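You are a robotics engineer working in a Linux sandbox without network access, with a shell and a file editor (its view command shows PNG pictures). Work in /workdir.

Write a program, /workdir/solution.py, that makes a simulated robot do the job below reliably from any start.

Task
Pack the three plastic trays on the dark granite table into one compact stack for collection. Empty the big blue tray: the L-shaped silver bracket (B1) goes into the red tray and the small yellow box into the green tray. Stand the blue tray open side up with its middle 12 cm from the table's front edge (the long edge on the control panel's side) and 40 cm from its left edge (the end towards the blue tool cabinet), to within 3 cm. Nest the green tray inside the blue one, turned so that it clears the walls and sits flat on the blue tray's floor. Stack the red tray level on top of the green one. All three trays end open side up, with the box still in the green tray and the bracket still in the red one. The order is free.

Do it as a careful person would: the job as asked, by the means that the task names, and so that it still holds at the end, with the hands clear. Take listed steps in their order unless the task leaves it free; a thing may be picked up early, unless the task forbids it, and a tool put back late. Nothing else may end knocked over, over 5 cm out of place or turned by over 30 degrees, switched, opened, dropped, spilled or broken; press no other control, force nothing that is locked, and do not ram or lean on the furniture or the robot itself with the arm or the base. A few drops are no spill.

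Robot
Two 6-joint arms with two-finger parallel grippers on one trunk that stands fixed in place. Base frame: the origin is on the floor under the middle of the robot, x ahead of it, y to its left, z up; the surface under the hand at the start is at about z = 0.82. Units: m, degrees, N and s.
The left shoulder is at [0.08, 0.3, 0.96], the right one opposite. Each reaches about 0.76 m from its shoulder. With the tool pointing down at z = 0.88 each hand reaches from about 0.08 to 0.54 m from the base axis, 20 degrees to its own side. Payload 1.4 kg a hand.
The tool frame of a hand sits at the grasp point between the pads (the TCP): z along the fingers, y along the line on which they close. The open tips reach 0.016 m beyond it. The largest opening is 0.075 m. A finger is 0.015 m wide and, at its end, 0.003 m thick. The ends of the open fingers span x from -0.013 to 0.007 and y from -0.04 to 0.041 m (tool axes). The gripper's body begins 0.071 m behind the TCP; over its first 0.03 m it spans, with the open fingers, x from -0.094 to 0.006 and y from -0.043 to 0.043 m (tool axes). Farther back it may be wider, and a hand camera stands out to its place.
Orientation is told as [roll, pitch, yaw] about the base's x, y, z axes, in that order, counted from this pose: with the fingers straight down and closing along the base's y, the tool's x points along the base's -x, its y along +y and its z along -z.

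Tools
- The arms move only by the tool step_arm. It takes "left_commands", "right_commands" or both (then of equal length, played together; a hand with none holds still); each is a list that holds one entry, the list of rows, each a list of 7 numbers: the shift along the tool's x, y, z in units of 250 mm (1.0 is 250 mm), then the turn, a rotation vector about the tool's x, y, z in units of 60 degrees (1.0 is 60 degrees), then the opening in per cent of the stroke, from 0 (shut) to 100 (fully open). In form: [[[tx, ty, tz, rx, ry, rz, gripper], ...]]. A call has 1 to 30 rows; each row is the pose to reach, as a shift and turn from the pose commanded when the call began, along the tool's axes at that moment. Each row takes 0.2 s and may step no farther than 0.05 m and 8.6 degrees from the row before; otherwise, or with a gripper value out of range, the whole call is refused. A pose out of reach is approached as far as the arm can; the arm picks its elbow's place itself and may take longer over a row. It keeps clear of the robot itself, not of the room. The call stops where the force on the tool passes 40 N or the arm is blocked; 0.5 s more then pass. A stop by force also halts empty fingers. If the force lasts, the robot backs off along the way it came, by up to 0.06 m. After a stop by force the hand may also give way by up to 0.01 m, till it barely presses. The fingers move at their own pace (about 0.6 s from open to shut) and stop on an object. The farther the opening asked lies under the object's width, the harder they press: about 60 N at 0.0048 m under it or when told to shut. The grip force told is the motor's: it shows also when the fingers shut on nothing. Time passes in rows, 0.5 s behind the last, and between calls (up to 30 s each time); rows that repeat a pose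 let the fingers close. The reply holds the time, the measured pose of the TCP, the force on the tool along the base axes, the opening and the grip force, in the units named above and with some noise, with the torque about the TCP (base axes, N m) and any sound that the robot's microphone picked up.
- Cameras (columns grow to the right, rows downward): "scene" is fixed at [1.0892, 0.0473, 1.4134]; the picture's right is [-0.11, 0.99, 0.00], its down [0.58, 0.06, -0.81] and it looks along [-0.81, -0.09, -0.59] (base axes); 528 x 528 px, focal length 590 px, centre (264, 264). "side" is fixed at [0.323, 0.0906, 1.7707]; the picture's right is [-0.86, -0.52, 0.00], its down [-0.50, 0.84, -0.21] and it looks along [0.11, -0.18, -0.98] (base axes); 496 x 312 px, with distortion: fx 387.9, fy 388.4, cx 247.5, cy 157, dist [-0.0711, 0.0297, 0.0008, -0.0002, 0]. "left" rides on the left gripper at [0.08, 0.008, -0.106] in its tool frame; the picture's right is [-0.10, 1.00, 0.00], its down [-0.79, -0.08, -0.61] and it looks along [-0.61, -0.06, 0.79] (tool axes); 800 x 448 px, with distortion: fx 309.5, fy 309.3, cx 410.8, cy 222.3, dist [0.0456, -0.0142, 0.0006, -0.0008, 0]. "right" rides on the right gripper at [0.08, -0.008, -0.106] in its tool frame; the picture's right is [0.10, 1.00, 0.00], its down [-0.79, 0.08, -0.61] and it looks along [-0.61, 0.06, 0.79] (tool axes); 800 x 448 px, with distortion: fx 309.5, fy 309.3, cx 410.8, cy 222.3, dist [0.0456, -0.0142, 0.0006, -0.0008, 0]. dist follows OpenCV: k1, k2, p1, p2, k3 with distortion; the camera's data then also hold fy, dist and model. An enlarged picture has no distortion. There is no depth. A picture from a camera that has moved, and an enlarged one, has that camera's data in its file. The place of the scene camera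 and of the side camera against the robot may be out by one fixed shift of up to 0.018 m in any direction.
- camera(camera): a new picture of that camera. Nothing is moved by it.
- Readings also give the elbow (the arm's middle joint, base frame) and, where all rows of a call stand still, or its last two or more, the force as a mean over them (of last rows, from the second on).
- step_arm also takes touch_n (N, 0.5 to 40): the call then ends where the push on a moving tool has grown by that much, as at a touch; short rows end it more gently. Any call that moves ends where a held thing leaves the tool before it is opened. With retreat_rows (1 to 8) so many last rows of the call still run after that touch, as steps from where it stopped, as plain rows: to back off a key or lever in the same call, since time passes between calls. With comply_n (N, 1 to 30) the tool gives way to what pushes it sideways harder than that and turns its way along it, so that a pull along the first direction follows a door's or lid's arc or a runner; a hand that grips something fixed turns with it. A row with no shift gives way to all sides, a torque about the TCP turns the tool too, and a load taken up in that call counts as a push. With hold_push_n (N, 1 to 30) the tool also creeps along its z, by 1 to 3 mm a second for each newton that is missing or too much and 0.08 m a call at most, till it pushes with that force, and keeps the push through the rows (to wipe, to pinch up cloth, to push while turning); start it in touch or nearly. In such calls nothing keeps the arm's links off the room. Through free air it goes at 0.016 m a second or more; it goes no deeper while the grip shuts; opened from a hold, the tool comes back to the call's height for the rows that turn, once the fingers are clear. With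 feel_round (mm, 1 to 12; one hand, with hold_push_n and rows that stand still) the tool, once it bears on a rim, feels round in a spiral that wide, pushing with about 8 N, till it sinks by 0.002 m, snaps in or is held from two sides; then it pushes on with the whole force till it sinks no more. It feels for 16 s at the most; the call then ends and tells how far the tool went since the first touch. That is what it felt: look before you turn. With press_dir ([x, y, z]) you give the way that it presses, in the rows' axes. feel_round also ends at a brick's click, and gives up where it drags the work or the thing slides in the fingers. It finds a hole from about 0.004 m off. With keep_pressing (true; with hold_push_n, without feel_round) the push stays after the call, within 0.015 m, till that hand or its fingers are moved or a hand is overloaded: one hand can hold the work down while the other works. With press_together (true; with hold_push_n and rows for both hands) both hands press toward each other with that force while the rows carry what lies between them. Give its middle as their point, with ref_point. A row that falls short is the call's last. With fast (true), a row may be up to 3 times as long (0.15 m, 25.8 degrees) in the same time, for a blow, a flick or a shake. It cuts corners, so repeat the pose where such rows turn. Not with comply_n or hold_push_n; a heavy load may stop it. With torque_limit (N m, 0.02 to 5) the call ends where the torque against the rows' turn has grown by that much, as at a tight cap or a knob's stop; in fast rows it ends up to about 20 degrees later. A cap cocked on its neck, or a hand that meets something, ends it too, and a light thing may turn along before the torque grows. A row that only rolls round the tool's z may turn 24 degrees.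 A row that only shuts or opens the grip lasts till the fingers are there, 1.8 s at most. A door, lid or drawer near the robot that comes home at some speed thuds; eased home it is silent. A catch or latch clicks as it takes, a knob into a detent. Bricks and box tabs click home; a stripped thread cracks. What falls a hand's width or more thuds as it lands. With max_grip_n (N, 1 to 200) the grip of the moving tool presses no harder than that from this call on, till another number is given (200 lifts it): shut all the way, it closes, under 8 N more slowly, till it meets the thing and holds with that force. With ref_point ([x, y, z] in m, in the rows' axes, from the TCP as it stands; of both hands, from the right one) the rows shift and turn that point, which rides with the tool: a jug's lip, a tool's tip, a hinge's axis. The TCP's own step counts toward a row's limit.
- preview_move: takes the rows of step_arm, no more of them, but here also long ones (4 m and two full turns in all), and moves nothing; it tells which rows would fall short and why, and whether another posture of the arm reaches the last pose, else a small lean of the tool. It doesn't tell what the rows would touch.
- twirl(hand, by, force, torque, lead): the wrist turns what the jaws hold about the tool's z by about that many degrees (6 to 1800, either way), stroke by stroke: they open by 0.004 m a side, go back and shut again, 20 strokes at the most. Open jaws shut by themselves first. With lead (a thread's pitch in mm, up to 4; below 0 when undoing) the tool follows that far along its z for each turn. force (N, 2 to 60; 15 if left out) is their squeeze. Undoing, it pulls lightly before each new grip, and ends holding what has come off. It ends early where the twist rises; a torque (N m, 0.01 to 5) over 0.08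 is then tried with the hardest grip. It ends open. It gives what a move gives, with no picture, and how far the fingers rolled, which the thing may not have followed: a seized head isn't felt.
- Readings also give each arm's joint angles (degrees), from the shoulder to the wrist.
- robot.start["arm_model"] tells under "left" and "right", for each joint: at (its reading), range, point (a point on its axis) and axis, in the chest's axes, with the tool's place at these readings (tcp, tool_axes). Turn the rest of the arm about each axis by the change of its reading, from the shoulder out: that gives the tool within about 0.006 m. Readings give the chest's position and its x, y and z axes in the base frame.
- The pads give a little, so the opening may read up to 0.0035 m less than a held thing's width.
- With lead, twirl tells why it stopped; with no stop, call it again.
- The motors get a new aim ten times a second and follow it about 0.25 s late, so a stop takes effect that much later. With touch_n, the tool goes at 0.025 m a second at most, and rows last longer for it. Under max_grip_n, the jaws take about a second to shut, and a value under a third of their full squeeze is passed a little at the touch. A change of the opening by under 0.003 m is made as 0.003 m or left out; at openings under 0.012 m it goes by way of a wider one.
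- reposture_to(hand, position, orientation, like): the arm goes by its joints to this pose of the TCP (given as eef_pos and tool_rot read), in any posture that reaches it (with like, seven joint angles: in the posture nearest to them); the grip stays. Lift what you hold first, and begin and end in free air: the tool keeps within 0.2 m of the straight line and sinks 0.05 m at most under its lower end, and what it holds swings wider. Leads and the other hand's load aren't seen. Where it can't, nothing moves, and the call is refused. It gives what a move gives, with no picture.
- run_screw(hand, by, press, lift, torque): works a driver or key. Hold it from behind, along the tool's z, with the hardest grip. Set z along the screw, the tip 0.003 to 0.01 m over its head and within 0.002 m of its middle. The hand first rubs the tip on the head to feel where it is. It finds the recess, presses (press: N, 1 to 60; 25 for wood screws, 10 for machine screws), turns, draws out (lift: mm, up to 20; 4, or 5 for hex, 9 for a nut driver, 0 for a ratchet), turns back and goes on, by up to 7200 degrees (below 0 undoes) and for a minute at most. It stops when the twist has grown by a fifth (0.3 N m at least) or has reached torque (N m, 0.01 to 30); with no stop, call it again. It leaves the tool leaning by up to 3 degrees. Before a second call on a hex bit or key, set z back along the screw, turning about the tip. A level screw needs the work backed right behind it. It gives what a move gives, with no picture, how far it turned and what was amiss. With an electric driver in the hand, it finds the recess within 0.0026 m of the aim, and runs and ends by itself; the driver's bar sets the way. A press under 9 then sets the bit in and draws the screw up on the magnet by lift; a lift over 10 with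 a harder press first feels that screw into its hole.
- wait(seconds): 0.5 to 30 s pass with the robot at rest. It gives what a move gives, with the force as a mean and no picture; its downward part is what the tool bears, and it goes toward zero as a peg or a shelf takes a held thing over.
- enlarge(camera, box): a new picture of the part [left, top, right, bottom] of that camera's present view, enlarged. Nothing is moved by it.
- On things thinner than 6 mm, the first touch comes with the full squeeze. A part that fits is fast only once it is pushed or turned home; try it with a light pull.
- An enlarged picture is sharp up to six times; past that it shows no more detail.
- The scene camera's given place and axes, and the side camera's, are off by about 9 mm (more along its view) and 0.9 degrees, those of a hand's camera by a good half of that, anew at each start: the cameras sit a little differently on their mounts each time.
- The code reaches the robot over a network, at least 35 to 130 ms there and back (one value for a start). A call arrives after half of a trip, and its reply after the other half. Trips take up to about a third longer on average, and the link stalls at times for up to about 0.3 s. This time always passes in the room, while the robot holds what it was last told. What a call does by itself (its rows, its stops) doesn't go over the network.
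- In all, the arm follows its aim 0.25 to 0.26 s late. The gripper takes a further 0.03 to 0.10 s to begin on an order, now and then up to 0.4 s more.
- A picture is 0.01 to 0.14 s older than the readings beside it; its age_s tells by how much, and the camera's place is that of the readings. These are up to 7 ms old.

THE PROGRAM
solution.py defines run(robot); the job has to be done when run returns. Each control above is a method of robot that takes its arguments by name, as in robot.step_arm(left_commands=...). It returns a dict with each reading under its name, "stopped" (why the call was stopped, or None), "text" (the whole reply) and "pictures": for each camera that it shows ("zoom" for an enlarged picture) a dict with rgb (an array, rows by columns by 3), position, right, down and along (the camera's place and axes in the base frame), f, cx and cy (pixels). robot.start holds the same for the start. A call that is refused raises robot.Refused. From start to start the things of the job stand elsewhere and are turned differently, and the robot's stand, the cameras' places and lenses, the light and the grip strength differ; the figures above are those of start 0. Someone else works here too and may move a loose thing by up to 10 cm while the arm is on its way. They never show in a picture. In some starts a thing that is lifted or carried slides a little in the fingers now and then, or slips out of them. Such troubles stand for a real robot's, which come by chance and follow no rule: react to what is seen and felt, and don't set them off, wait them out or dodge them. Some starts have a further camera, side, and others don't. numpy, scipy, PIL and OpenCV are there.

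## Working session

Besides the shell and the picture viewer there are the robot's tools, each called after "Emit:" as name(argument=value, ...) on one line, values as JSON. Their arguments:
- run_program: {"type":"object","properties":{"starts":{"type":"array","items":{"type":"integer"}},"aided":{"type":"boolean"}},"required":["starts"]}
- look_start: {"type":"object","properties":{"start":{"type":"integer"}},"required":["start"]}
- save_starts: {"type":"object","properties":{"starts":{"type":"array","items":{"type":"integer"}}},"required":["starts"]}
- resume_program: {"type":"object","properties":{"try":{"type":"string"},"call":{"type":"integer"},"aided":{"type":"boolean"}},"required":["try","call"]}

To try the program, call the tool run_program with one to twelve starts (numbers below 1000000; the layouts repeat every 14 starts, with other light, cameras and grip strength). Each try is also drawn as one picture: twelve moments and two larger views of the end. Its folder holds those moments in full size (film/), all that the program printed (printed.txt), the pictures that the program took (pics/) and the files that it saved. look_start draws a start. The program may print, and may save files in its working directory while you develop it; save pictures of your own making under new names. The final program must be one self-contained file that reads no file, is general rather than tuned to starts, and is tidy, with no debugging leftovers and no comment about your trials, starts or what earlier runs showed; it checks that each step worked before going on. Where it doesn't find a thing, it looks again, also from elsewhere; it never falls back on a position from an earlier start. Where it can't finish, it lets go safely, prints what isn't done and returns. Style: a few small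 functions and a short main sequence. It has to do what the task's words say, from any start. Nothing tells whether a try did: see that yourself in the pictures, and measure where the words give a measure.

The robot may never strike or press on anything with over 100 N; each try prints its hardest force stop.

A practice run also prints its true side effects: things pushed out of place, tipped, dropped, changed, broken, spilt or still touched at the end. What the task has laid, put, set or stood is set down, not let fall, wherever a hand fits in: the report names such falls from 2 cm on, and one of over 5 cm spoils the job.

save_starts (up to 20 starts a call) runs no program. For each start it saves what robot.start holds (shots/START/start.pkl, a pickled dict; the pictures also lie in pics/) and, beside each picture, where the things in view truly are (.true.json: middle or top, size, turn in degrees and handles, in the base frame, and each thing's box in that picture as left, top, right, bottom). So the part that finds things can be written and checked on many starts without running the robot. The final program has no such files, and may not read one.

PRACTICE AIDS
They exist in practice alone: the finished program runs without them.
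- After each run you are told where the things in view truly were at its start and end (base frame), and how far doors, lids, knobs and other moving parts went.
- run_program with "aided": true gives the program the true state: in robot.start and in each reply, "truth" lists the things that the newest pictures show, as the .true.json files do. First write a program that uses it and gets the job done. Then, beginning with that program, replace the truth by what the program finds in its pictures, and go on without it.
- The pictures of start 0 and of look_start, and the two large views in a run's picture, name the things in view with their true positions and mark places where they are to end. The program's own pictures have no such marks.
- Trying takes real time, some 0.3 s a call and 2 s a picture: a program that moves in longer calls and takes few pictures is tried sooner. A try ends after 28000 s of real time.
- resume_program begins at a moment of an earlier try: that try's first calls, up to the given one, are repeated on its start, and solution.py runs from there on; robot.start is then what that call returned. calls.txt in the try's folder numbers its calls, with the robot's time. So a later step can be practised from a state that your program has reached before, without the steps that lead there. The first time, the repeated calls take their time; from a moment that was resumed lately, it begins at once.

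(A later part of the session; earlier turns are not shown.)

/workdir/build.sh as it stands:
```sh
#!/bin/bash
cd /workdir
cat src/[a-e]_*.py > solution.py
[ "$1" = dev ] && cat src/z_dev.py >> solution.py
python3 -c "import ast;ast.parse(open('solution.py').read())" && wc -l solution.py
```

```bash
cd /workdir && sed -n 930,1360p solution.py
```

```text
    for view, tray in itertools.product([scene] + views, world.things[:3]):
        if tray.pose is None:
            match = find_outline(view, tray, world.trays, WORKPLACE, 0.55, doubt(30, 25, 3, 30))
            tray.pose = match.pose if match.score > 4 else None
    priors = {tray: (level_pose([*tray.pose[:2, 3], TABLE_Z], yaw_of(tray.pose)), doubt(50, 0.5, 0.2, 5))
              for tray in world.trays}
    priors.update({view: (view.pose, doubt(3, 3, 4, 4)) for view in views})
    priors[scene] = scene.pose, doubt(15, 20, 1.5, 1.5)
    fit([(scene, tray) for tray in world.trays], priors, world.trays, WIDE_FIT)
    fit(list(itertools.product([scene] + views, world.trays)), priors, world.trays, (60, 60) + WIDE_FIT + CLOSE_FIT)
    for hand, view in zip(world.hands, views):
        hand.error = hand.usual_error = difference(view.pose, hand.reading)
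    world.scene_pose = scene.pose


def agreed_edge(world, views, start, span, turns):
    """The table's edge that lies beyond the trays along the x axis of start, where two views agree on it; or None."""
    start = start @ pose_at([max(local(start, tray.pose[:3, 3])[0] for tray in world.trays), 0, 0])
    edges = [table_edge(view, world.trays, start, span, np.arange(-turns, turns + 0.1, 0.25) * DEG) for view in views]
    edges = [edge for edge in edges if edge is not None]
    group = max(([other for other in edges if apart(other, edge) < 0.012] for edge in edges), key=len, default=[])
    if len(group) > 1:
        return nudged(group[0], np.mean([difference(edge, group[0]) for edge in group], 0)) @ pose_at([BEVEL, 0, 0])


def find_place(world, views):
    """The blue tray's place, from the table's front edge and its left edge. The left hand looks till both are sure."""
    hand, middle = world.hands[0], level_pose([*world.blue.pose[:2, 3], TABLE_Z], np.pi)
    for x, y, yaw in ((0.38, 0.27, -10), (0.42, 0.20, 15), (0.34, 0.22, -50), (0.44, 0.30, -25)):
        hand.move(tool_pose([x, y, 1.02], yaw * DEG, 10 * DEG))
        if world.look(hand):
            views.append(hand.last_view)
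        front = agreed_edge(world, views, middle, (-0.4, 0.4), 8)
        if front is not None:
            facing = front @ level_pose([-FROM_FRONT, 0, 0], -np.pi / 2)
            left = agreed_edge(world, views, facing, (-0.3, 0.1), 2)
            if left is not None:
                park(world, hand)
                return facing @ pose_at([local(facing, left[:3, 3])[0] - FROM_LEFT, 0, 0])
    raise Unfinished("the table's edges were not found")


def look_round(world, pose):
    """Pictures of the place at this pose, from three sides by the nearer hand and from the scene camera."""
    hand, views = world.nearer_hand(pose), []
    for yaw in hand.arm.bearing(pose)[0] + hand.sign * np.array([-45, 0, 45]) * DEG:
        if hand.move(backed(tool_pose([*pose[:2, 3], TABLE_Z + 0.14], yaw, 10 * DEG), 0.07)):
            world.look(hand)
            views.append(hand.last_view)
    park(world, hand)
    return views + [world.scene_view(pose)]


def note_contents(world, view):
    """Goes by what shows against a tray's colour, since a thing that lies askew in it has no outline to go by."""
    for item, tray in world.loads:
        if not tray.lost and not any(other.base is tray for other in world.known if other is not item):
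            area = contents(view, tray, world.trays)
            if item.base is tray and area < LEAST_CONTENTS:
                item.lost = True
            elif item.lost and area > LEAST_CONTENTS:
                item.pose, item.base, item.flat, item.lost = raised(tray.pose, FLOOR), tray, True, False


def overview(world):
    """Brings all poses up to date, with the hands parked. What is missing is looked for again and from elsewhere."""
    view = world.scene_view()
    world.scan(view)
    for thing in world.missing + [world.blue]:
        world.scan(world.scene_view(thing.pose))
    note_contents(world, view)
    places = [thing.pose for thing in world.missing if thing.pose is not None]
    for pose in places + [pose_at([0, y, 0]) @ WORKPLACE for y in (0.25, 0.01, -0.25)]:
        for view in look_round(world, pose) if world.missing else []:
            world.scan(view, world.missing)
    if world.missing:
        raise Unfinished(f"the {world.missing[0].name} was not found")


def survey(world):
    """Finds the things and the blue tray's place."""
    views = [first_view(world, hand) for hand in world.hands]
    scene = world.scene_view()
    line_up(world, scene, views)
    overview(world)
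    world.place = find_place(world, [scene] + views)


# ---------------------------------------------------------------- choosing a way to move a thing

# grip is the tool's pose in the thing's frame, and spot the thing's new pose in its base's frame.
Way = collections.namedtuple("Way", "cost thing hand grip width opening base spot")
Step = collections.namedtuple("Step", "thing base spots")


def goal_of(way):
    return way.spot if way.base is None else way.base.pose @ way.spot


def grip_on(thing, x, y, yaw, pitch):
    """The tool's pose in the thing's frame, with the pads round (x, y) and the tips clear of the floor."""
    tool = tool_pose([0, 0, 0], yaw, pitch)
    tips = max(thing.size[2] - 0.02, 0.011) if thing.is_tray else 0.003
    tool[:3, 3] = *([x, y] - transform(tool, PAD)[:2]), tips - transform(tool, FINGER_INNER)[:, 2].min()
    return tool


def awkwardness(hand, tool):
    """Grows as the tool turns away from the arm's own direction and as the arm stretches."""
    yaw, distance = hand.arm.bearing(tool)
    return 2 * (1 - np.cos(heading(tool) - yaw)) + 10 * distance


def clearance(points, things):
    """The least distance from the points to the things, each taken as solid from its top down."""
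    solid = np.vstack([transform(thing.pose, thing.solid) for thing in things])
    points = points[points[:, 2] < solid[:, 2].max() + 0.01]
    distances = np.hypot(cdist(points[:, :2], solid[:, :2]), np.maximum(points[:, 2:] - solid[:, 2], 0))
    return distances.min(initial=0.01)


def others(world, thing):
    return [other for other in world.known if other is not thing and not other.rides_on(thing)]


def passing_height(world, thing, goal):
    """How high the thing's underside has to be to get from where it is to the goal."""
    poses = [level_pose(place, yaw) for place in np.linspace(thing.pose[:3, 3], goal[:3, 3], 8)
             for yaw in np.arange(0, 180, 30 if not thing is world.blue else 180) * DEG + yaw_of(goal)]
    tops = [other.top for other in others(world, thing) if any(overlap(thing, pose, other, 0.004) for pose in poses)]
    return max(tops + [goal[2, 3]]) + 0.018


def all_ways(world, thing, base, spots):
    for hand, hold, flip, pitch, spot in itertools.product(
            world.hands, thing.holds, (0, np.pi), np.array([-5, 5, 15, 25, 35, 45]) * DEG, spots):
        x, y, yaw, width, cost = hold
        grip = grip_on(thing, x, y, yaw + flip, pitch)
        way = Way(0, thing, hand, grip, width, min(width + (0.024 if thing.is_tray else 0.013), STROKE), base, spot)
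        start, end = thing.pose @ grip, goal_of(way) @ grip
        beyond = max(start[0, 3] - thing.pose[0, 3] - 0.02, 0)
        cost += awkwardness(hand, start) + awkwardness(hand, end) + abs(pitch - 12 * DEG) / (12 * DEG) + 100 * beyond
        yield way._replace(cost=cost)


def best_way(world, thing, base, spots):
    """The easiest way that is in reach and leaves room for the fingers at both ends; None if there is none."""
    best = None
    for way in sorted(all_ways(world, thing, base, spots), key=lambda way: way.cost):
        if best and way.cost >= best.cost:
            break
        start, end = thing.pose @ way.grip, goal_of(way) @ way.grip
        middle = between(start, end, 0.5, np.linalg.inv(way.grip)[:3, 3])
        if all(way.hand.reaches(raised(tool, lift), 0.008) for lift in (0.055, 0) for tool in (start, end, middle)):
            parts = way.hand.parts(way.opening)
            room = min(clearance(transform(start, parts), world.known),
                       clearance(transform(end, parts), others(world, thing)))
            cost = way.cost + (max(0.008 - room, 0) / 0.0025) ** 2
            if room > 0.001 and not (best and cost >= best.cost):
                best = way._replace(cost=cost)
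    return best


# ---------------------------------------------------------------- taking, carrying and letting go

def grips(way):
    """Whether the shut fingers stand as far apart as the thing is thick."""
    return 0.4 * way.width < way.hand.gap < way.width + 0.007


def take(world, way):
    """Closes in on the thing, looking at each stage, and pinches it. Says whether it is held."""
    hand, thing, planned = way.hand, way.thing, way.thing.pose
    hand.opening = way.opening
    rim = max(other.top for other in world.known if overlap(thing, thing.pose, other, 0.03))
    hover = rim + 0.028 - (thing.pose @ way.grip)[2, 3]
    for back, lift, within in ((0.04, hover + 0.04, 0.03), (0, hover, 0.005), (0, 0, 0.004)):
        for _ in range(3):
            if not hand.move(backed(raised(thing.pose @ way.grip, lift), back), 0.02 if back else 0.01):
                return False
            seen = world.look(hand)
            may_be_hidden = seen and not thing.is_tray
            if not (thing in seen or may_be_hidden) or off_by(thing.pose, planned) > 0.02:
                return False
            miss = local(backed(raised(thing.pose @ way.grip, lift), back), hand.pose[:3, 3])
            if np.all(np.abs(miss) < within * np.array([1.3, 0.8, 2 if lift else 1])):
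                break
    hand.grip(0, 200 if thing.is_tray else 30)
    if grips(way):
        hand.held, hand.in_hand, thing.flat = thing, np.linalg.inv(hand.pose) @ thing.pose, False
    return hand.held is thing


def check(world, way):
    """Looks at how the thing sits in the fingers now, and at whether its base is still where it was."""
    hand, thing = way.hand, way.thing
    world.shift(thing, hand.pose @ hand.in_hand)
    if not grips(way):
        raise Slipped
    arrived = way.base is not None and apart(thing.pose, way.base.pose) < 0.05
    seen = world.look(hand, thing.pose if arrived and thing.is_tray else None)
    if arrived and way.base not in seen:
        world.scan(world.scene_view(), [way.base])


def lower(hand, tool, deepest=0.02):
    """Lets the hand down past this pose till it stalls, so that what it holds bears lightly on something."""
    for depth in np.arange(0.007, deepest, 0.005):
        if not hand.move(raised(tool, -depth), 0.007) or hand.pose[2, 3] > tool[2, 3] - depth + 0.005:
            break


def carry(world, way):
    """Lifts the held thing just clear, brings it over its goal in stages and sets it down. Says whether it is there.

    The scene camera tells distance poorly. A tray that has touched down shows by how much, and the aim allows for it.
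    """
    hand, thing = way.hand, way.thing
    stacking, bias = thing.is_tray and way.base is not None, np.eye(4)
    within = 0.004 if stacking else 0.008
    for _ in range(14):
        goal = bias @ goal_of(way)
        height, lowered = passing_height(world, thing, goal), False
        tool = with_height(goal, height) @ np.linalg.inv(hand.in_hand)
        if not hand.reaches(tool):
            return False
        if thing.pose[2, 3] < height - 0.007:
            hand.settle(raised(hand.pose, height - thing.pose[2, 3]), 0.005)
        elif off_by(thing.pose, goal) > within:
            hand.move(between(hand.pose, tool, 1 / (apart(thing.pose, goal) // 0.16 + 1), hand.in_hand[:3, 3]), 0.015)
        else:
            lower(hand, goal @ np.linalg.inv(hand.in_hand))
            lowered = True
        check(world, way)
        high, sight = thing.pose[2, 3] - goal_of(way)[2, 3], thing.pose[:3, 3] - world.scene_pose[:3, 3]
        if lowered and high < 0.012:
            bias = pose_at(stacking * sight * high / sight[2])
            if off_by(thing.pose, bias @ goal_of(way)) < within + 0.003:
                return True
    return False


def set_down(world, hand):
    """Lowers the held thing on to whatever is under it."""
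    pose = hand.pose @ hand.in_hand
    goal = level_pose([*pose[:2, 3], world.support(hand.held, pose)[1]], yaw_of(pose))
    lower(hand, goal @ np.linalg.inv(hand.in_hand))
    world.shift(hand.held, hand.pose @ hand.in_hand)


def let_go(world, way):
    """Opens the fingers, looks at how the thing lies and takes the hand away."""
    hand, thing = way.hand, way.thing
    if hand.held:
        world.seat(thing)
        hand.held, thing.flat = None, False
    if hand.opening < way.opening:
        hand.grip(way.opening)
    rise_clear(world, hand)
    hand.move(backed(raised(hand.pose, 0.03), 0.04))
    thing.lost = thing not in world.look(hand, thing.pose)
    park(world, hand)


def move_thing(world, way):
    """One attempt to bring the thing to its goal; it goes back where it was if it can't get there."""
    try:
        if take(world, way):
            origin = way.thing.pose
            if not carry(world, way) and not carry(world, way._replace(base=None, spot=origin)):
                set_down(world, way.hand)
    except Slipped:
        print(f"The {way.thing.name} slipped out of the fingers.")
    let_go(world, way)
    if way.thing.lost and not way.thing.is_tray:
        salvage(world, way)


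# ---------------------------------------------------------------- an item that has fallen badly

def lies_flat(world, views, item):
    """Whether three pictures agree on where the item lies."""
    return any(world.locate(view, item, 0.1) and sum(world.locate(each, item, 0) for each in views) > 2
               for view in views[1:3])


def come_down(world, hand, tools):
    """Brings the hand from above to the first of these poses that is well in reach. Says whether it got there."""
    tool = next((tool for tool in tools if all(hand.reaches(raised(tool, lift), 0.015) for lift in (0.05, 0))), None)
    return tool is not None and hand.move(raised(tool, 0.05)) and world.look(hand) and hand.settle(tool, 0.003, 0.008)


def pinch_top(world, hand, points):
    """Pinches the points where they are narrowest, as low as the trays allow. Says whether it holds."""
    swept = np.vstack([hand.parts(opening) for opening in np.arange(STROKE, 0, -0.01)])
    tools = [tool_pose([*points.mean(0)[:2], TABLE_Z + z], yaw * DEG, pitch * DEG)
             for z in (0.036, 0.048, 0.055, 0.062) for yaw in range(-120, 121, 10) for pitch in (10, 25, 40)]
    tools.sort(key=lambda tool: 2000 * local(tool, points)[:, 1].std() + awkwardness(hand, tool)
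               + 10 * tool[2, 2] + 100 * tool[2, 3])
    if not come_down(world, hand, (tool for tool in tools if clearance(transform(tool, swept), world.trays) > 0.003)):
        return False
    hand.grip(0, 30)
    return hand.gap > 0.008


def lay_in(way):
    """Lets the pinched item down in its tray, leaning so that it comes to lie flat."""
    hand, above = way.hand, raised(way.hand.pose, 0.065)
    end = with_height(goal_of(way) @ way.grip @ pose_at(0, turn([30 * DEG, 0, 0])), above[2, 3])
    if hand.settle(above, 0.005) and hand.settle(end, 0.005):
        way.thing.pose = goal_of(way)
    lower(hand, raised(hand.pose, -0.045), 0.055)
    hand.grip(min(hand.gap + 0.016, STROKE))


def draw_off(world, hand, points):
    """Lays the shut fingertips on the points and draws them away from the nearest walls."""
    walls = np.vstack([transform(tray.pose, tray.solid) for tray in world.trays])
    top = pose_at([*np.median(points, 0)[:2], points[:, 2].max() + 0.02])
    away = max(np.arange(0, 360, 20) * DEG, key=lambda yaw: cdist([shifted(top, yaw, 0.025)[:3, 3]], walls).min())
    tools = [shifted(tool_pose(top[:3, 3], hand.arm.bearing(top)[0], pitch * DEG), away, 0.005)
             for pitch in (10, 25, 40)]
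    hand.opening = 0
    if come_down(world, hand, tools):
        lower(hand, hand.pose, top[2, 3] - TABLE_Z - 0.02)
        hand.move(raised(shifted(hand.pose, away, 0.03), -0.008), 0.005)
    park(world, hand)


def salvage(world, way):
    """Deals with an item that stands on its edge, lies on a rim or leans against a wall."""
    hand, item = way.hand, way.thing
    for attempt in range(6):
        views = look_round(world, item.pose)
        points = upstanding(views, item)
        if points is None or lies_flat(world, views, item):
            return
        item.pose, item.lost = level_pose([*points.mean(0)[:2], TABLE_Z]), True
        over_rims = points[points[:, 2] > TABLE_Z + 0.037]
        if attempt % 2 or len(over_rims) < 60:
            draw_off(world, hand, points)
        elif pinch_top(world, hand, over_rims):
            lay_in(way)
        park(world, hand)


# ---------------------------------------------------------------- the job

def turns(z, yaws):
    return [level_pose([0, 0, z], yaw * DEG) for yaw in yaws]


def goals_of(step):
    return step.spots if step.base is None else [step.base.pose @ spot for spot in step.spots]


def is_done(step, within):
    thing = step.thing
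    return thing.base is step.base and thing.flat and min(off_by(thing.pose, goal) for goal in goals_of(step)) < within


def steps_left(world):
    """The steps that are not done. Red lies crosswise, so that it bridges green's rim."""
    blue, green, red = world.things[:3]
    steps = [(Step(blue, None, [world.place @ spot for spot in turns(0, (0, 180))]), 0.017),
             (Step(world.bracket, red, turns(FLOOR, range(0, 360, 45))), np.inf),
             (Step(world.box, green, turns(FLOOR, range(0, 360, 45))), np.inf),
             (Step(green, blue, turns(FLOOR, (0, 180))), 0.02),
             (Step(red, green, turns(green.size[2], (90, 270))), 0.008)]
    return [step for step, within in steps if not is_done(step, within)]


def aside(world, thing):
    """The step that puts a small tray on a free part of the table near the stack, or another thing in the blue tray."""
    if not thing.is_tray:
        return Step(thing, world.blue, turns(FLOOR, range(0, 360, 45)))
    spots = [world.place @ pose_at([side * distance, 0, 0]) @ spot
             for side in (1, -1) for distance in (0.19, 0.23, 0.27) for spot in turns(0, range(0, 360, 90))]
    return Step(thing, None, [spot for spot in spots if off_by(spot, thing.pose) > 0.025
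                              and not any(overlap(thing, spot, other, 0.015) for other in others(world, thing))])


def plan(world, step):
    """The way to do the step, or else to clear its goal or to bring what it needs within one hand's reach."""
    thing, base, goal = step.thing, step.base, goals_of(step)[0]
    small = world.green, world.red
    blockers = [tray for tray in others(world, thing) if tray in small and overlap(thing, goal, tray, 0.006)
                and not (base and (base is tray or base.rides_on(tray)))]
    nearer = [base] * (base in small and base.base is None) + [thing] * (thing is not world.blue)
    for option in [aside(world, tray) for tray in blockers] or [step] + [aside(world, each) for each in nearer]:
        way = best_way(world, *option)
        if way:
            return way
    raise Unfinished(f"no hand can bring the {thing.name} to its place")


def pack(world):
    for _ in range(ATTEMPTS):
        overview(world)
        steps = steps_left(world)
        if not steps:
            return
        thing = steps[0].thing
        if thing.is_tray or best_way(world, thing, None, [thing.pose]):
            move_thing(world, plan(world, steps[0]))
        else:
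            draw_off(world, world.nearer_hand(thing.pose), transform(thing.pose, thing.solid))
    raise Unfinished("too many attempts")


def give_up(world, reason):
    """Tells what isn't done, sets down what is held and takes the hands away."""
    undone = [step.thing for step in steps_left(world)] if world.place is not None else world.things
    print(f"Stopped: {reason}. Not in place: {', '.join(thing.name for thing in undone)}.")
    for hand in world.hands:
        with contextlib.suppress(Unfinished, world.robot.Refused):
            if hand.held:
                set_down(world, hand)
                hand.grip(min(hand.gap + 0.02, STROKE))
                hand.held = None
            park(world, hand)


def run(robot):
    world = World(robot)
    try:
        survey(world)
        pack(world)
        print("The trays are stacked, with the box in the green one and the bracket in the red one.")
    except (Unfinished, robot.Refused) as reason:
        give_up(world, reason)
```

```bash
cd /workdir && sed -i 's/30 if not thing is world.blue else 180/180 if thing is world.blue else 30/' src/e_job.py && ./build.sh && grep -n "180 if thing is world.blue" solution.py && cp solution.py cand_028.py && (python3 -m pyflakes solution.py 2>&1 | head)
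```

```text
1360 solution.py
1058:             for yaw in np.arange(0, 180, 180 if thing is world.blue else 30) * DEG + yaw_of(goal)]
python3.13: No module named pyflakes
```

Emit:
run_program(starts=[53,54,55,56,57,58,59,60,61,62,63,64])

```text
start 53: the program ran to its end; ended at 534 s after 413 calls; force stops 3, the hardest at 40 N; side effects: inbox is still touched; picture: runs/028_start53/film.png
truly, at the start (base frame, m): angle bracket middle [0.61, -0.004, 0.831], turned -90.0 degrees; reject tray middle [0.556, 0.221, 0.837], turned 133.0 degrees; stylus box middle [0.607, -0.094, 0.832], turned 0.0 degrees; pass tray middle [0.478, -0.22, 0.837], turned -147.0 degrees; incoming tray middle [0.577, -0.032, 0.834], turned -90.0 degrees; granite table middle [0.95, -0.43, 0.755], turned -90.0 degrees; program dial middle [0.64, -0.294, 0.852], turned to 0.0 degrees (shut 0.0, open 150.0); speed dial middle [0.64, -0.228, 0.852], turned to 75.0 degrees (shut 0.0, open 150.0); minus y key middle [0.646, -0.378, 0.847], slid to -0.0 (shut 0.0, open 0.003); minus x key middle [0.676, -0.348, 0.847], slid to -0.0 (shut 0.0, open 0.003); plus x key middle [0.676, -0.408, 0.847], slid to -0.0 (shut 0.0, open 0.003); down key middle [0.654, -0.454, 0.847], slid to -0.0 (shut 0.0, open 0.003); back light switch middle [0.706, -0.29, 0.846], turned to -11.0 degrees (shut -11.0, open 11.0); dome light switch middle [0.706, -0.255, 0.846], turned to -11.0 degrees (shut -11.0, open 11.0); plus y key middle [0.706, -0.378, 0.847], slid to -0.0 (shut 0.0, open 0.003); ring light switch middle [0.706, -0.22, 0.846], turned to 11.0 degrees (shut -11.0, open 11.0)
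truly, at the end (base frame, m): angle bracket middle [0.521, 0.023, 0.827], turned -90.0 degrees; reject tray middle [0.59, 0.293, 0.837], turned 146.0 degrees; stylus box middle [0.364, 0.077, 0.832], turned -84.0 degrees; pass tray middle [0.418, -0.261, 0.837], turned -150.0 degrees; incoming tray middle [0.412, 0.017, 0.834], turned -91.0 degrees; granite table middle [0.95, -0.43, 0.755], turned -90.0 degrees; styli drawer middle [0.561, 0.106, 0.552], slid to 0.0 (shut 0.0, open 0.4); minus y key middle [0.646, -0.378, 0.847], slid to -0.0 (shut 0.0, open 0.003); program dial middle [0.64, -0.294, 0.852], turned to 0.0 degrees (shut 0.0, open 150.0); down key middle [0.654, -0.454, 0.847], slid to -0.0 (shut 0.0, open 0.003); speed dial middle [0.64, -0.228, 0.852], turned to 75.0 degrees (shut 0.0, open 150.0); minus x key middle [0.676, -0.348, 0.847], slid to -0.0 (shut 0.0, open 0.003); plus x key middle [0.676, -0.408, 0.847], slid to -0.0 (shut 0.0, open 0.003); park key middle [0.654, -0.5, 0.847], slid to -0.0 (shut 0.0, open 0.003); run key middle [0.654, -0.54, 0.847], slid to -0.0 (shut 0.0, open 0.003); plus y key middle [0.706, -0.378, 0.847], slid to -0.0 (shut 0.0, open 0.003)
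truly, parts that move: program dial turns from 0 (shut) to 150 (open) degrees: 0 at the start, 0 to 0 on the way, 0 at the end; speed dial turns from 0 (shut) to 150 (open) degrees: 75 at the start, 75 to 75 on the way, 75 at the end; minus y key slides from 0 (shut) to 3 (open) mm: -0 at the start, -0 to -0 on the way, -0 at the end; minus x key slides from 0 (shut) to 3 (open) mm: -0 at the start, -0 to -0 on the way, -0 at the end; plus x key slides from 0 (shut) to 3 (open) mm: -0 at the start, -0 to -0 on the way, -0 at the end; down key slides from 0 (shut) to 3 (open) mm: -0 at the start, -0 to -0 on the way, -0 at the end; back light switch turns from -11 (shut) to 11 (open) degrees: -11 at the start, -11 to -11 on the way, -11 at the end; dome light switch turns from -11 (shut) to 11 (open) degrees: -11 at the start, -11 to -11 on the way, -11 at the end
Stopped: the left hand cannot rise. Not in place: blue tray, bracket, yellow box, green tray, red tray.

start 54: the program ran to its end; ended at 202 s after 139 calls; force stops 0; side effects: none; picture: runs/028_start54/film.png
truly, at the start (base frame, m): angle bracket middle [0.601, -0.067, 0.831], turned -90.0 degrees; reject tray middle [0.545, 0.174, 0.837], turned -18.0 degrees; stylus box middle [0.598, -0.157, 0.832], turned 0.0 degrees; pass tray middle [0.511, -0.319, 0.837], turned 0.0 degrees; incoming tray middle [0.568, -0.095, 0.834], turned -90.0 degrees; granite table middle [1.0, -0.48, 0.755], turned -90.0 degrees; speed dial middle [0.69, -0.278, 0.852], turned to 75.0 degrees (shut 0.0, open 150.0); program dial middle [0.69, -0.344, 0.852], turned to 0.0 degrees (shut 0.0, open 150.0); minus y key middle [0.696, -0.428, 0.847], slid to -0.0 (shut 0.0, open 0.003);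 minus x key middle [0.726, -0.398, 0.847], slid to -0.0 (shut 0.0, open 0.003); dome light switch middle [0.756, -0.305, 0.846], turned to -11.0 degrees (shut -11.0, open 11.0); back light switch middle [0.756, -0.34, 0.846], turned to -11.0 degrees (shut -11.0, open 11.0); ring light switch middle [0.756, -0.27, 0.846], turned to 11.0 degrees (shut -11.0, open 11.0); plus x key middle [0.726, -0.458, 0.847], slid to -0.0 (shut 0.0, open 0.003); down key middle [0.704, -0.504, 0.847], slid to -0.0 (shut 0.0, open 0.003); plus y key middle [0.756, -0.428, 0.847], slid to -0.0 (shut 0.0, open 0.003)
truly, at the end (base frame, m): angle bracket middle [0.526, -0.051, 0.87], turned -90.0 degrees; reject tray middle [0.514, -0.047, 0.876], turned 0.0 degrees; stylus box middle [0.513, -0.043, 0.836], turned 90.0 degrees; pass tray middle [0.511, -0.045, 0.841], turned 90.0 degrees; incoming tray middle [0.511, -0.047, 0.834], turned -90.0 degrees; granite table middle [1.0, -0.48, 0.755], turned -90.0 degrees; program dial middle [0.69, -0.344, 0.852], turned to 0.0 degrees (shut 0.0, open 150.0); speed dial middle [0.69, -0.278, 0.852], turned to 75.0 degrees (shut 0.0, open 150.0); minus y key middle [0.696, -0.428, 0.847], slid to -0.0 (shut 0.0, open 0.003); minus x key middle [0.726, -0.398, 0.847], slid to -0.0 (shut 0.0, open 0.003); down key middle [0.704, -0.504, 0.847], slid to -0.0 (shut 0.0, open 0.003); plus x key middle [0.726, -0.458, 0.847], slid to -0.0 (shut 0.0, open 0.003); park key middle [0.704, -0.55, 0.847], slid to -0.0 (shut 0.0, open 0.003); back light switch middle [0.756, -0.34, 0.846], turned to -11.0 degrees (shut -11.0, open 11.0); dome light switch middle [0.756, -0.305, 0.846], turned to -11.0 degrees (shut -11.0, open 11.0); plus y key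 middle [0.756, -0.428, 0.847], slid to -0.0 (shut 0.0, open 0.003)
truly, parts that move: speed dial turns from 0 (shut) to 150 (open) degrees: 75 at the start, 75 to 75 on the way, 75 at the end; program dial turns from 0 (shut) to 150 (open) degrees: 0 at the start, 0 to 0 on the way, 0 at the end; minus y key slides from 0 (shut) to 3 (open) mm: -0 at the start, -0 to -0 on the way, -0 at the end; minus x key slides from 0 (shut) to 3 (open) mm: -0 at the start, -0 to -0 on the way, -0 at the end; dome light switch turns from -11 (shut) to 11 (open) degrees: -11 at the start, -11 to -11 on the way, -11 at the end; back light switch turns from -11 (shut) to 11 (open) degrees: -11 at the start, -11 to -11 on the way, -11 at the end; ring light switch turns from -11 (shut) to 11 (open) degrees: 11 at the start, 11 to 11 on the way, 11 at the end; plus x key slides from 0 (shut) to 3 (open) mm: -0 at the start, -0 to -0 on the way, -0 at the end
The trays are stacked, with the box in the green one and the bracket in the red one.

start 55: the program ran to its end; ended at 213 s after 140 calls; force stops 0; side effects: none; picture: runs/028_start55/film.png
truly, at the start (base frame, m): angle bracket middle [0.619, 0.044, 0.831], turned -90.0 degrees; reject tray middle [0.528, 0.302, 0.837], turned -29.0 degrees; stylus box middle [0.616, -0.046, 0.832], turned 0.0 degrees; pass tray middle [0.529, -0.184, 0.837], turned 87.0 degrees; incoming tray middle [0.586, 0.016, 0.834], turned -90.0 degrees; granite table middle [0.95, -0.43, 0.755], turned -90.0 degrees; program dial middle [0.64, -0.294, 0.852], turned to 0.0 degrees (shut 0.0, open 150.0); speed dial middle [0.64, -0.228, 0.852], turned to 75.0 degrees (shut 0.0, open 150.0); minus y key middle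 [0.646, -0.378, 0.847], slid to -0.0 (shut 0.0, open 0.003); minus x key middle [0.676, -0.348, 0.847], slid to -0.0 (shut 0.0, open 0.003); plus x key middle [0.676, -0.408, 0.847], slid to -0.0 (shut 0.0, open 0.003); down key middle [0.654, -0.454, 0.847], slid to -0.0 (shut 0.0, open 0.003); back light switch middle [0.706, -0.29, 0.846], turned to -11.0 degrees (shut -11.0, open 11.0); dome light switch middle [0.706, -0.255, 0.846], turned to -11.0 degrees (shut -11.0, open 11.0); plus y key middle [0.706, -0.378, 0.847], slid to -0.0 (shut 0.0, open 0.003); ring light switch middle [0.706, -0.22, 0.846], turned to 11.0 degrees (shut -11.0, open 11.0)
truly, at the end (base frame, m): angle bracket middle [0.468, 0.014, 0.87], turned 44.0 degrees; reject tray middle [0.464, 0.004, 0.876], turned -1.0 degrees; stylus box middle [0.464, 0.005, 0.836], turned -1.0 degrees; pass tray middle [0.466, 0.006, 0.841], turned 90.0 degrees; incoming tray middle [0.464, 0.004, 0.834], turned -90.0 degrees; granite table middle [0.95, -0.43, 0.755], turned -90.0 degrees; minus y key middle [0.646, -0.378, 0.847], slid to -0.0 (shut 0.0, open 0.003); program dial middle [0.64, -0.294, 0.852], turned to 0.0 degrees (shut 0.0, open 150.0); down key middle [0.654, -0.454, 0.847], slid to -0.0 (shut 0.0, open 0.003); speed dial middle [0.64, -0.228, 0.852], turned to 75.0 degrees (shut 0.0, open 150.0); minus x key middle [0.676, -0.348, 0.847], slid to -0.0 (shut 0.0, open 0.003); plus x key middle [0.676, -0.408, 0.847], slid to -0.0 (shut 0.0, open 0.003); park key middle [0.654, -0.5, 0.847], slid to -0.0 (shut 0.0, open 0.003); run key middle [0.654, -0.54, 0.847], slid to -0.0 (shut 0.0, open 0.003); plus y key middle [0.706, -0.378, 0.847], slid to -0.0 (shut 0.0, open 0.003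); up key middle [0.701, -0.454, 0.847], slid to -0.0 (shut 0.0, open 0.003)
truly, parts that move: program dial turns from 0 (shut) to 150 (open) degrees: 0 at the start, 0 to 0 on the way, 0 at the end; speed dial turns from 0 (shut) to 150 (open) degrees: 75 at the start, 75 to 75 on the way, 75 at the end; minus y key slides from 0 (shut) to 3 (open) mm: -0 at the start, -0 to -0 on the way, -0 at the end; minus x key slides from 0 (shut) to 3 (open) mm: -0 at the start, -0 to -0 on the way, -0 at the end; plus x key slides from 0 (shut) to 3 (open) mm: -0 at the start, -0 to -0 on the way, -0 at the end; down key slides from 0 (shut) to 3 (open) mm: -0 at the start, -0 to -0 on the way, -0 at the end; back light switch turns from -11 (shut) to 11 (open) degrees: -11 at the start, -11 to -11 on the way, -11 at the end; dome light switch turns from -11 (shut) to 11 (open) degrees: -11 at the start, -11 to -11 on the way, -11 at the end
The trays are stacked, with the box in the green one and the bracket in the red one.

start 56: the program ran to its end; ended at 215 s after 150 calls; force stops 0; side effects: none; picture: runs/028_start56/film.png
truly, at the start (base frame, m): angle bracket middle [0.606, 0.075, 0.831], turned -90.0 degrees; reject tray middle [0.486, 0.229, 0.837], turned -9.0 degrees; stylus box middle [0.603, -0.015, 0.832], turned 0.0 degrees; pass tray middle [0.466, -0.227, 0.837], turned -148.0 degrees; incoming tray middle [0.573, 0.047, 0.834], turned -90.0 degrees; granite table middle [1.0, -0.43, 0.755], turned -90.0 degrees; program dial middle [0.69, -0.294, 0.852], turned to 0.0 degrees (shut 0.0, open 150.0); speed dial middle [0.69, -0.228, 0.852], turned to 75.0 degrees (shut 0.0, open 150.0); minus y key middle [0.696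, -0.378, 0.847], slid to -0.0 (shut 0.0, open 0.003); minus x key middle [0.726, -0.348, 0.847], slid to -0.0 (shut 0.0, open 0.003); down key middle [0.704, -0.454, 0.847], slid to -0.0 (shut 0.0, open 0.003); plus x key middle [0.726, -0.408, 0.847], slid to -0.0 (shut 0.0, open 0.003); back light switch middle [0.756, -0.29, 0.846], turned to -11.0 degrees (shut -11.0, open 11.0); dome light switch middle [0.756, -0.255, 0.846], turned to -11.0 degrees (shut -11.0, open 11.0); park key middle [0.704, -0.5, 0.847], slid to -0.0 (shut 0.0, open 0.003); plus y key middle [0.756, -0.378, 0.847], slid to -0.0 (shut 0.0, open 0.003)
truly, at the end (base frame, m): angle bracket middle [0.533, -0.003, 0.87], turned -91.0 degrees; reject tray middle [0.52, 0.004, 0.876], turned 0.0 degrees; stylus box middle [0.519, 0.005, 0.836], turned 90.0 degrees; pass tray middle [0.518, 0.004, 0.841], turned -90.0 degrees; incoming tray middle [0.517, 0.003, 0.834], turned -90.0 degrees; granite table middle [1.0, -0.43, 0.755], turned -90.0 degrees; minus y key middle [0.696, -0.378, 0.847], slid to -0.0 (shut 0.0, open 0.003); program dial middle [0.69, -0.294, 0.852], turned to 0.0 degrees (shut 0.0, open 150.0); down key middle [0.704, -0.454, 0.847], slid to -0.0 (shut 0.0, open 0.003); speed dial middle [0.69, -0.228, 0.852], turned to 75.0 degrees (shut 0.0, open 150.0); minus x key middle [0.726, -0.348, 0.847], slid to -0.0 (shut 0.0, open 0.003); park key middle [0.704, -0.5, 0.847], slid to -0.0 (shut 0.0, open 0.003); plus x key middle [0.726, -0.408, 0.847], slid to -0.0 (shut 0.0, open 0.003); run key middle [0.704, -0.54, 0.847], slid to -0.0 (shut 0.0, open 0.003); plus y key middle [0.756, -0.378, 0.847], slid to -0.0 (shut 0.0, open 0.003); up key middle [0.751, -0.454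, 0.847], slid to -0.0 (shut 0.0, open 0.003)
truly, parts that move: program dial turns from 0 (shut) to 150 (open) degrees: 0 at the start, 0 to 0 on the way, 0 at the end; speed dial turns from 0 (shut) to 150 (open) degrees: 75 at the start, 75 to 75 on the way, 75 at the end; minus y key slides from 0 (shut) to 3 (open) mm: -0 at the start, -0 to -0 on the way, -0 at the end; minus x key slides from 0 (shut) to 3 (open) mm: -0 at the start, -0 to -0 on the way, -0 at the end; down key slides from 0 (shut) to 3 (open) mm: -0 at the start, -0 to -0 on the way, -0 at the end; plus x key slides from 0 (shut) to 3 (open) mm: -0 at the start, -0 to -0 on the way, -0 at the end; back light switch turns from -11 (shut) to 11 (open) degrees: -11 at the start, -11 to -11 on the way, -11 at the end; dome light switch turns from -11 (shut) to 11 (open) degrees: -11 at the start, -11 to -11 on the way, -11 at the end
The bracket slipped out of the fingers.
The trays are stacked, with the box in the green one and the bracket in the red one.

start 57: the program ran to its end; ended at 202 s after 139 calls; force stops 0; side effects: none; picture: runs/028_start57/film.png
truly, at the start (base frame, m): angle bracket middle [0.579, -0.063, 0.831], turned -90.0 degrees; reject tray middle [0.52, 0.172, 0.837], turned -131.0 degrees; stylus box middle [0.576, -0.153, 0.832], turned 0.0 degrees; pass tray middle [0.449, -0.338, 0.837], turned 16.0 degrees; incoming tray middle [0.546, -0.091, 0.834], turned -90.0 degrees; granite table middle [0.95, -0.48, 0.755], turned -90.0 degrees; speed dial middle [0.64, -0.278, 0.852], turned to 75.0 degrees (shut 0.0, open 150.0); program dial middle [0.64, -0.344, 0.852], turned to 0.0 degrees (shut 0.0, open 150.0); minus y key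 middle [0.646, -0.428, 0.847], slid to -0.0 (shut 0.0, open 0.003); minus x key middle [0.676, -0.398, 0.847], slid to -0.0 (shut 0.0, open 0.003); dome light switch middle [0.706, -0.305, 0.846], turned to -11.0 degrees (shut -11.0, open 11.0); back light switch middle [0.706, -0.34, 0.846], turned to -11.0 degrees (shut -11.0, open 11.0); ring light switch middle [0.706, -0.27, 0.846], turned to 11.0 degrees (shut -11.0, open 11.0); plus x key middle [0.676, -0.458, 0.847], slid to -0.0 (shut 0.0, open 0.003); down key middle [0.654, -0.504, 0.847], slid to -0.0 (shut 0.0, open 0.003); plus y key middle [0.706, -0.428, 0.847], slid to -0.0 (shut 0.0, open 0.003)
truly, at the end (base frame, m): angle bracket middle [0.469, -0.053, 0.87], turned -88.0 degrees; reject tray middle [0.462, -0.044, 0.876], turned 179.0 degrees; stylus box middle [0.467, -0.044, 0.836], turned 90.0 degrees; pass tray middle [0.465, -0.044, 0.841], turned 90.0 degrees; incoming tray middle [0.463, -0.044, 0.834], turned -90.0 degrees; granite table middle [0.95, -0.48, 0.755], turned -90.0 degrees; program dial middle [0.64, -0.344, 0.852], turned to 0.0 degrees (shut 0.0, open 150.0); speed dial middle [0.64, -0.278, 0.852], turned to 75.0 degrees (shut 0.0, open 150.0); minus y key middle [0.646, -0.428, 0.847], slid to -0.0 (shut 0.0, open 0.003); minus x key middle [0.676, -0.398, 0.847], slid to -0.0 (shut 0.0, open 0.003); down key middle [0.654, -0.504, 0.847], slid to -0.0 (shut 0.0, open 0.003); plus x key middle [0.676, -0.458, 0.847], slid to -0.0 (shut 0.0, open 0.003); back light switch middle [0.706, -0.34, 0.846], turned to -11.0 degrees (shut -11.0, open 11.0); dome light switch middle [0.706, -0.305, 0.846], turned to -11.0 degrees (shut -11.0, open 11.0); park key middle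 [0.654, -0.55, 0.847], slid to -0.0 (shut 0.0, open 0.003); plus y key middle [0.706, -0.428, 0.847], slid to -0.0 (shut 0.0, open 0.003)
truly, parts that move: speed dial turns from 0 (shut) to 150 (open) degrees: 75 at the start, 75 to 75 on the way, 75 at the end; program dial turns from 0 (shut) to 150 (open) degrees: 0 at the start, 0 to 0 on the way, 0 at the end; minus y key slides from 0 (shut) to 3 (open) mm: -0 at the start, -0 to -0 on the way, -0 at the end; minus x key slides from 0 (shut) to 3 (open) mm: -0 at the start, -0 to -0 on the way, -0 at the end; dome light switch turns from -11 (shut) to 11 (open) degrees: -11 at the start, -11 to -11 on the way, -11 at the end; back light switch turns from -11 (shut) to 11 (open) degrees: -11 at the start, -11 to -11 on the way, -11 at the end; ring light switch turns from -11 (shut) to 11 (open) degrees: 11 at the start, 11 to 11 on the way, 11 at the end; plus x key slides from 0 (shut) to 3 (open) mm: -0 at the start, -0 to -0 on the way, -0 at the end
The trays are stacked, with the box in the green one and the bracket in the red one.

start 58: the program ran to its end; ended at 191 s after 131 calls; force stops 0; side effects: none; picture: runs/028_start58/film.png
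truly, at the start (base frame, m): angle bracket middle [0.622, 0.064, 0.831], turned -90.0 degrees; reject tray middle [0.524, 0.265, 0.837], turned -160.0 degrees; stylus box middle [0.619, -0.026, 0.832], turned 0.0 degrees; pass tray middle [0.531, -0.204, 0.837], turned 117.0 degrees; incoming tray middle [0.589, 0.036, 0.834], turned -90.0 degrees; granite table middle [1.0, -0.43, 0.755], turned -90.0 degrees; program dial middle [0.69, -0.294, 0.852], turned to 0.0 degrees (shut 0.0, open 150.0); speed dial middle [0.69, -0.228, 0.852], turned to 75.0 degrees (shut 0.0, open 150.0); minus y key middle [0.696, -0.378, 0.847], slid to -0.0 (shut 0.0, open 0.003); minus x key middle [0.726, -0.348, 0.847], slid to -0.0 (shut 0.0, open 0.003); down key middle [0.704, -0.454, 0.847], slid to -0.0 (shut 0.0, open 0.003); plus x key middle [0.726, -0.408, 0.847], slid to -0.0 (shut 0.0, open 0.003); back light switch middle [0.756, -0.29, 0.846], turned to -11.0 degrees (shut -11.0, open 11.0); dome light switch middle [0.756, -0.255, 0.846], turned to -11.0 degrees (shut -11.0, open 11.0); park key middle [0.704, -0.5, 0.847], slid to -0.0 (shut 0.0, open 0.003); plus y key middle [0.756, -0.378, 0.847], slid to -0.0 (shut 0.0, open 0.003)
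truly, at the end (base frame, m): angle bracket middle [0.528, -0.006, 0.87], turned -90.0 degrees; reject tray middle [0.514, 0.0, 0.876], turned -179.0 degrees; stylus box middle [0.513, 0.002, 0.836], turned 0.0 degrees; pass tray middle [0.513, 0.001, 0.841], turned 90.0 degrees; incoming tray middle [0.514, 0.001, 0.834], turned -90.0 degrees; granite table middle [1.0, -0.43, 0.755], turned -90.0 degrees; program dial middle [0.69, -0.294, 0.852], turned to 0.0 degrees (shut 0.0, open 150.0); minus y key middle [0.696, -0.378, 0.847], slid to -0.0 (shut 0.0, open 0.003); speed dial middle [0.69, -0.228, 0.852], turned to 75.0 degrees (shut 0.0, open 150.0); down key middle [0.704, -0.454, 0.847], slid to -0.0 (shut 0.0, open 0.003); minus x key middle [0.726, -0.348, 0.847], slid to -0.0 (shut 0.0, open 0.003); plus x key middle [0.726, -0.408, 0.847], slid to -0.0 (shut 0.0, open 0.003); park key middle [0.704, -0.5, 0.847], slid to -0.0 (shut 0.0, open 0.003); run key middle [0.704, -0.54, 0.847], slid to -0.0 (shut 0.0, open 0.003); plus y key middle [0.756, -0.378, 0.847], slid to -0.0 (shut 0.0, open 0.003); up key middle [0.751, -0.454, 0.847], slid to -0.0 (shut 0.0, open 0.003)
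truly, parts that move: program dial turns from 0 (shut) to 150 (open) degrees: 0 at the start, 0 to 0 on the way, 0 at the end; speed dial turns from 0 (shut) to 150 (open) degrees: 75 at the start, 75 to 75 on the way, 75 at the end; minus y key slides from 0 (shut) to 3 (open) mm: -0 at the start, -0 to -0 on the way, -0 at the end; minus x key slides from 0 (shut) to 3 (open) mm: -0 at the start, -0 to -0 on the way, -0 at the end; down key slides from 0 (shut) to 3 (open) mm: -0 at the start, -0 to -0 on the way, -0 at the end; plus x key slides from 0 (shut) to 3 (open) mm: -0 at the start, -0 to -0 on the way, -0 at the end; back light switch turns from -11 (shut) to 11 (open) degrees: -11 at the start, -11 to -11 on the way, -11 at the end; dome light switch turns from -11 (shut) to 11 (open) degrees: -11 at the start, -11 to -11 on the way, -11 at the end
The trays are stacked, with the box in the green one and the bracket in the red one.

start 59: the program ran to its end; ended at 210 s after 139 calls; force stops 0; side effects: none; picture: runs/028_start59/film.png
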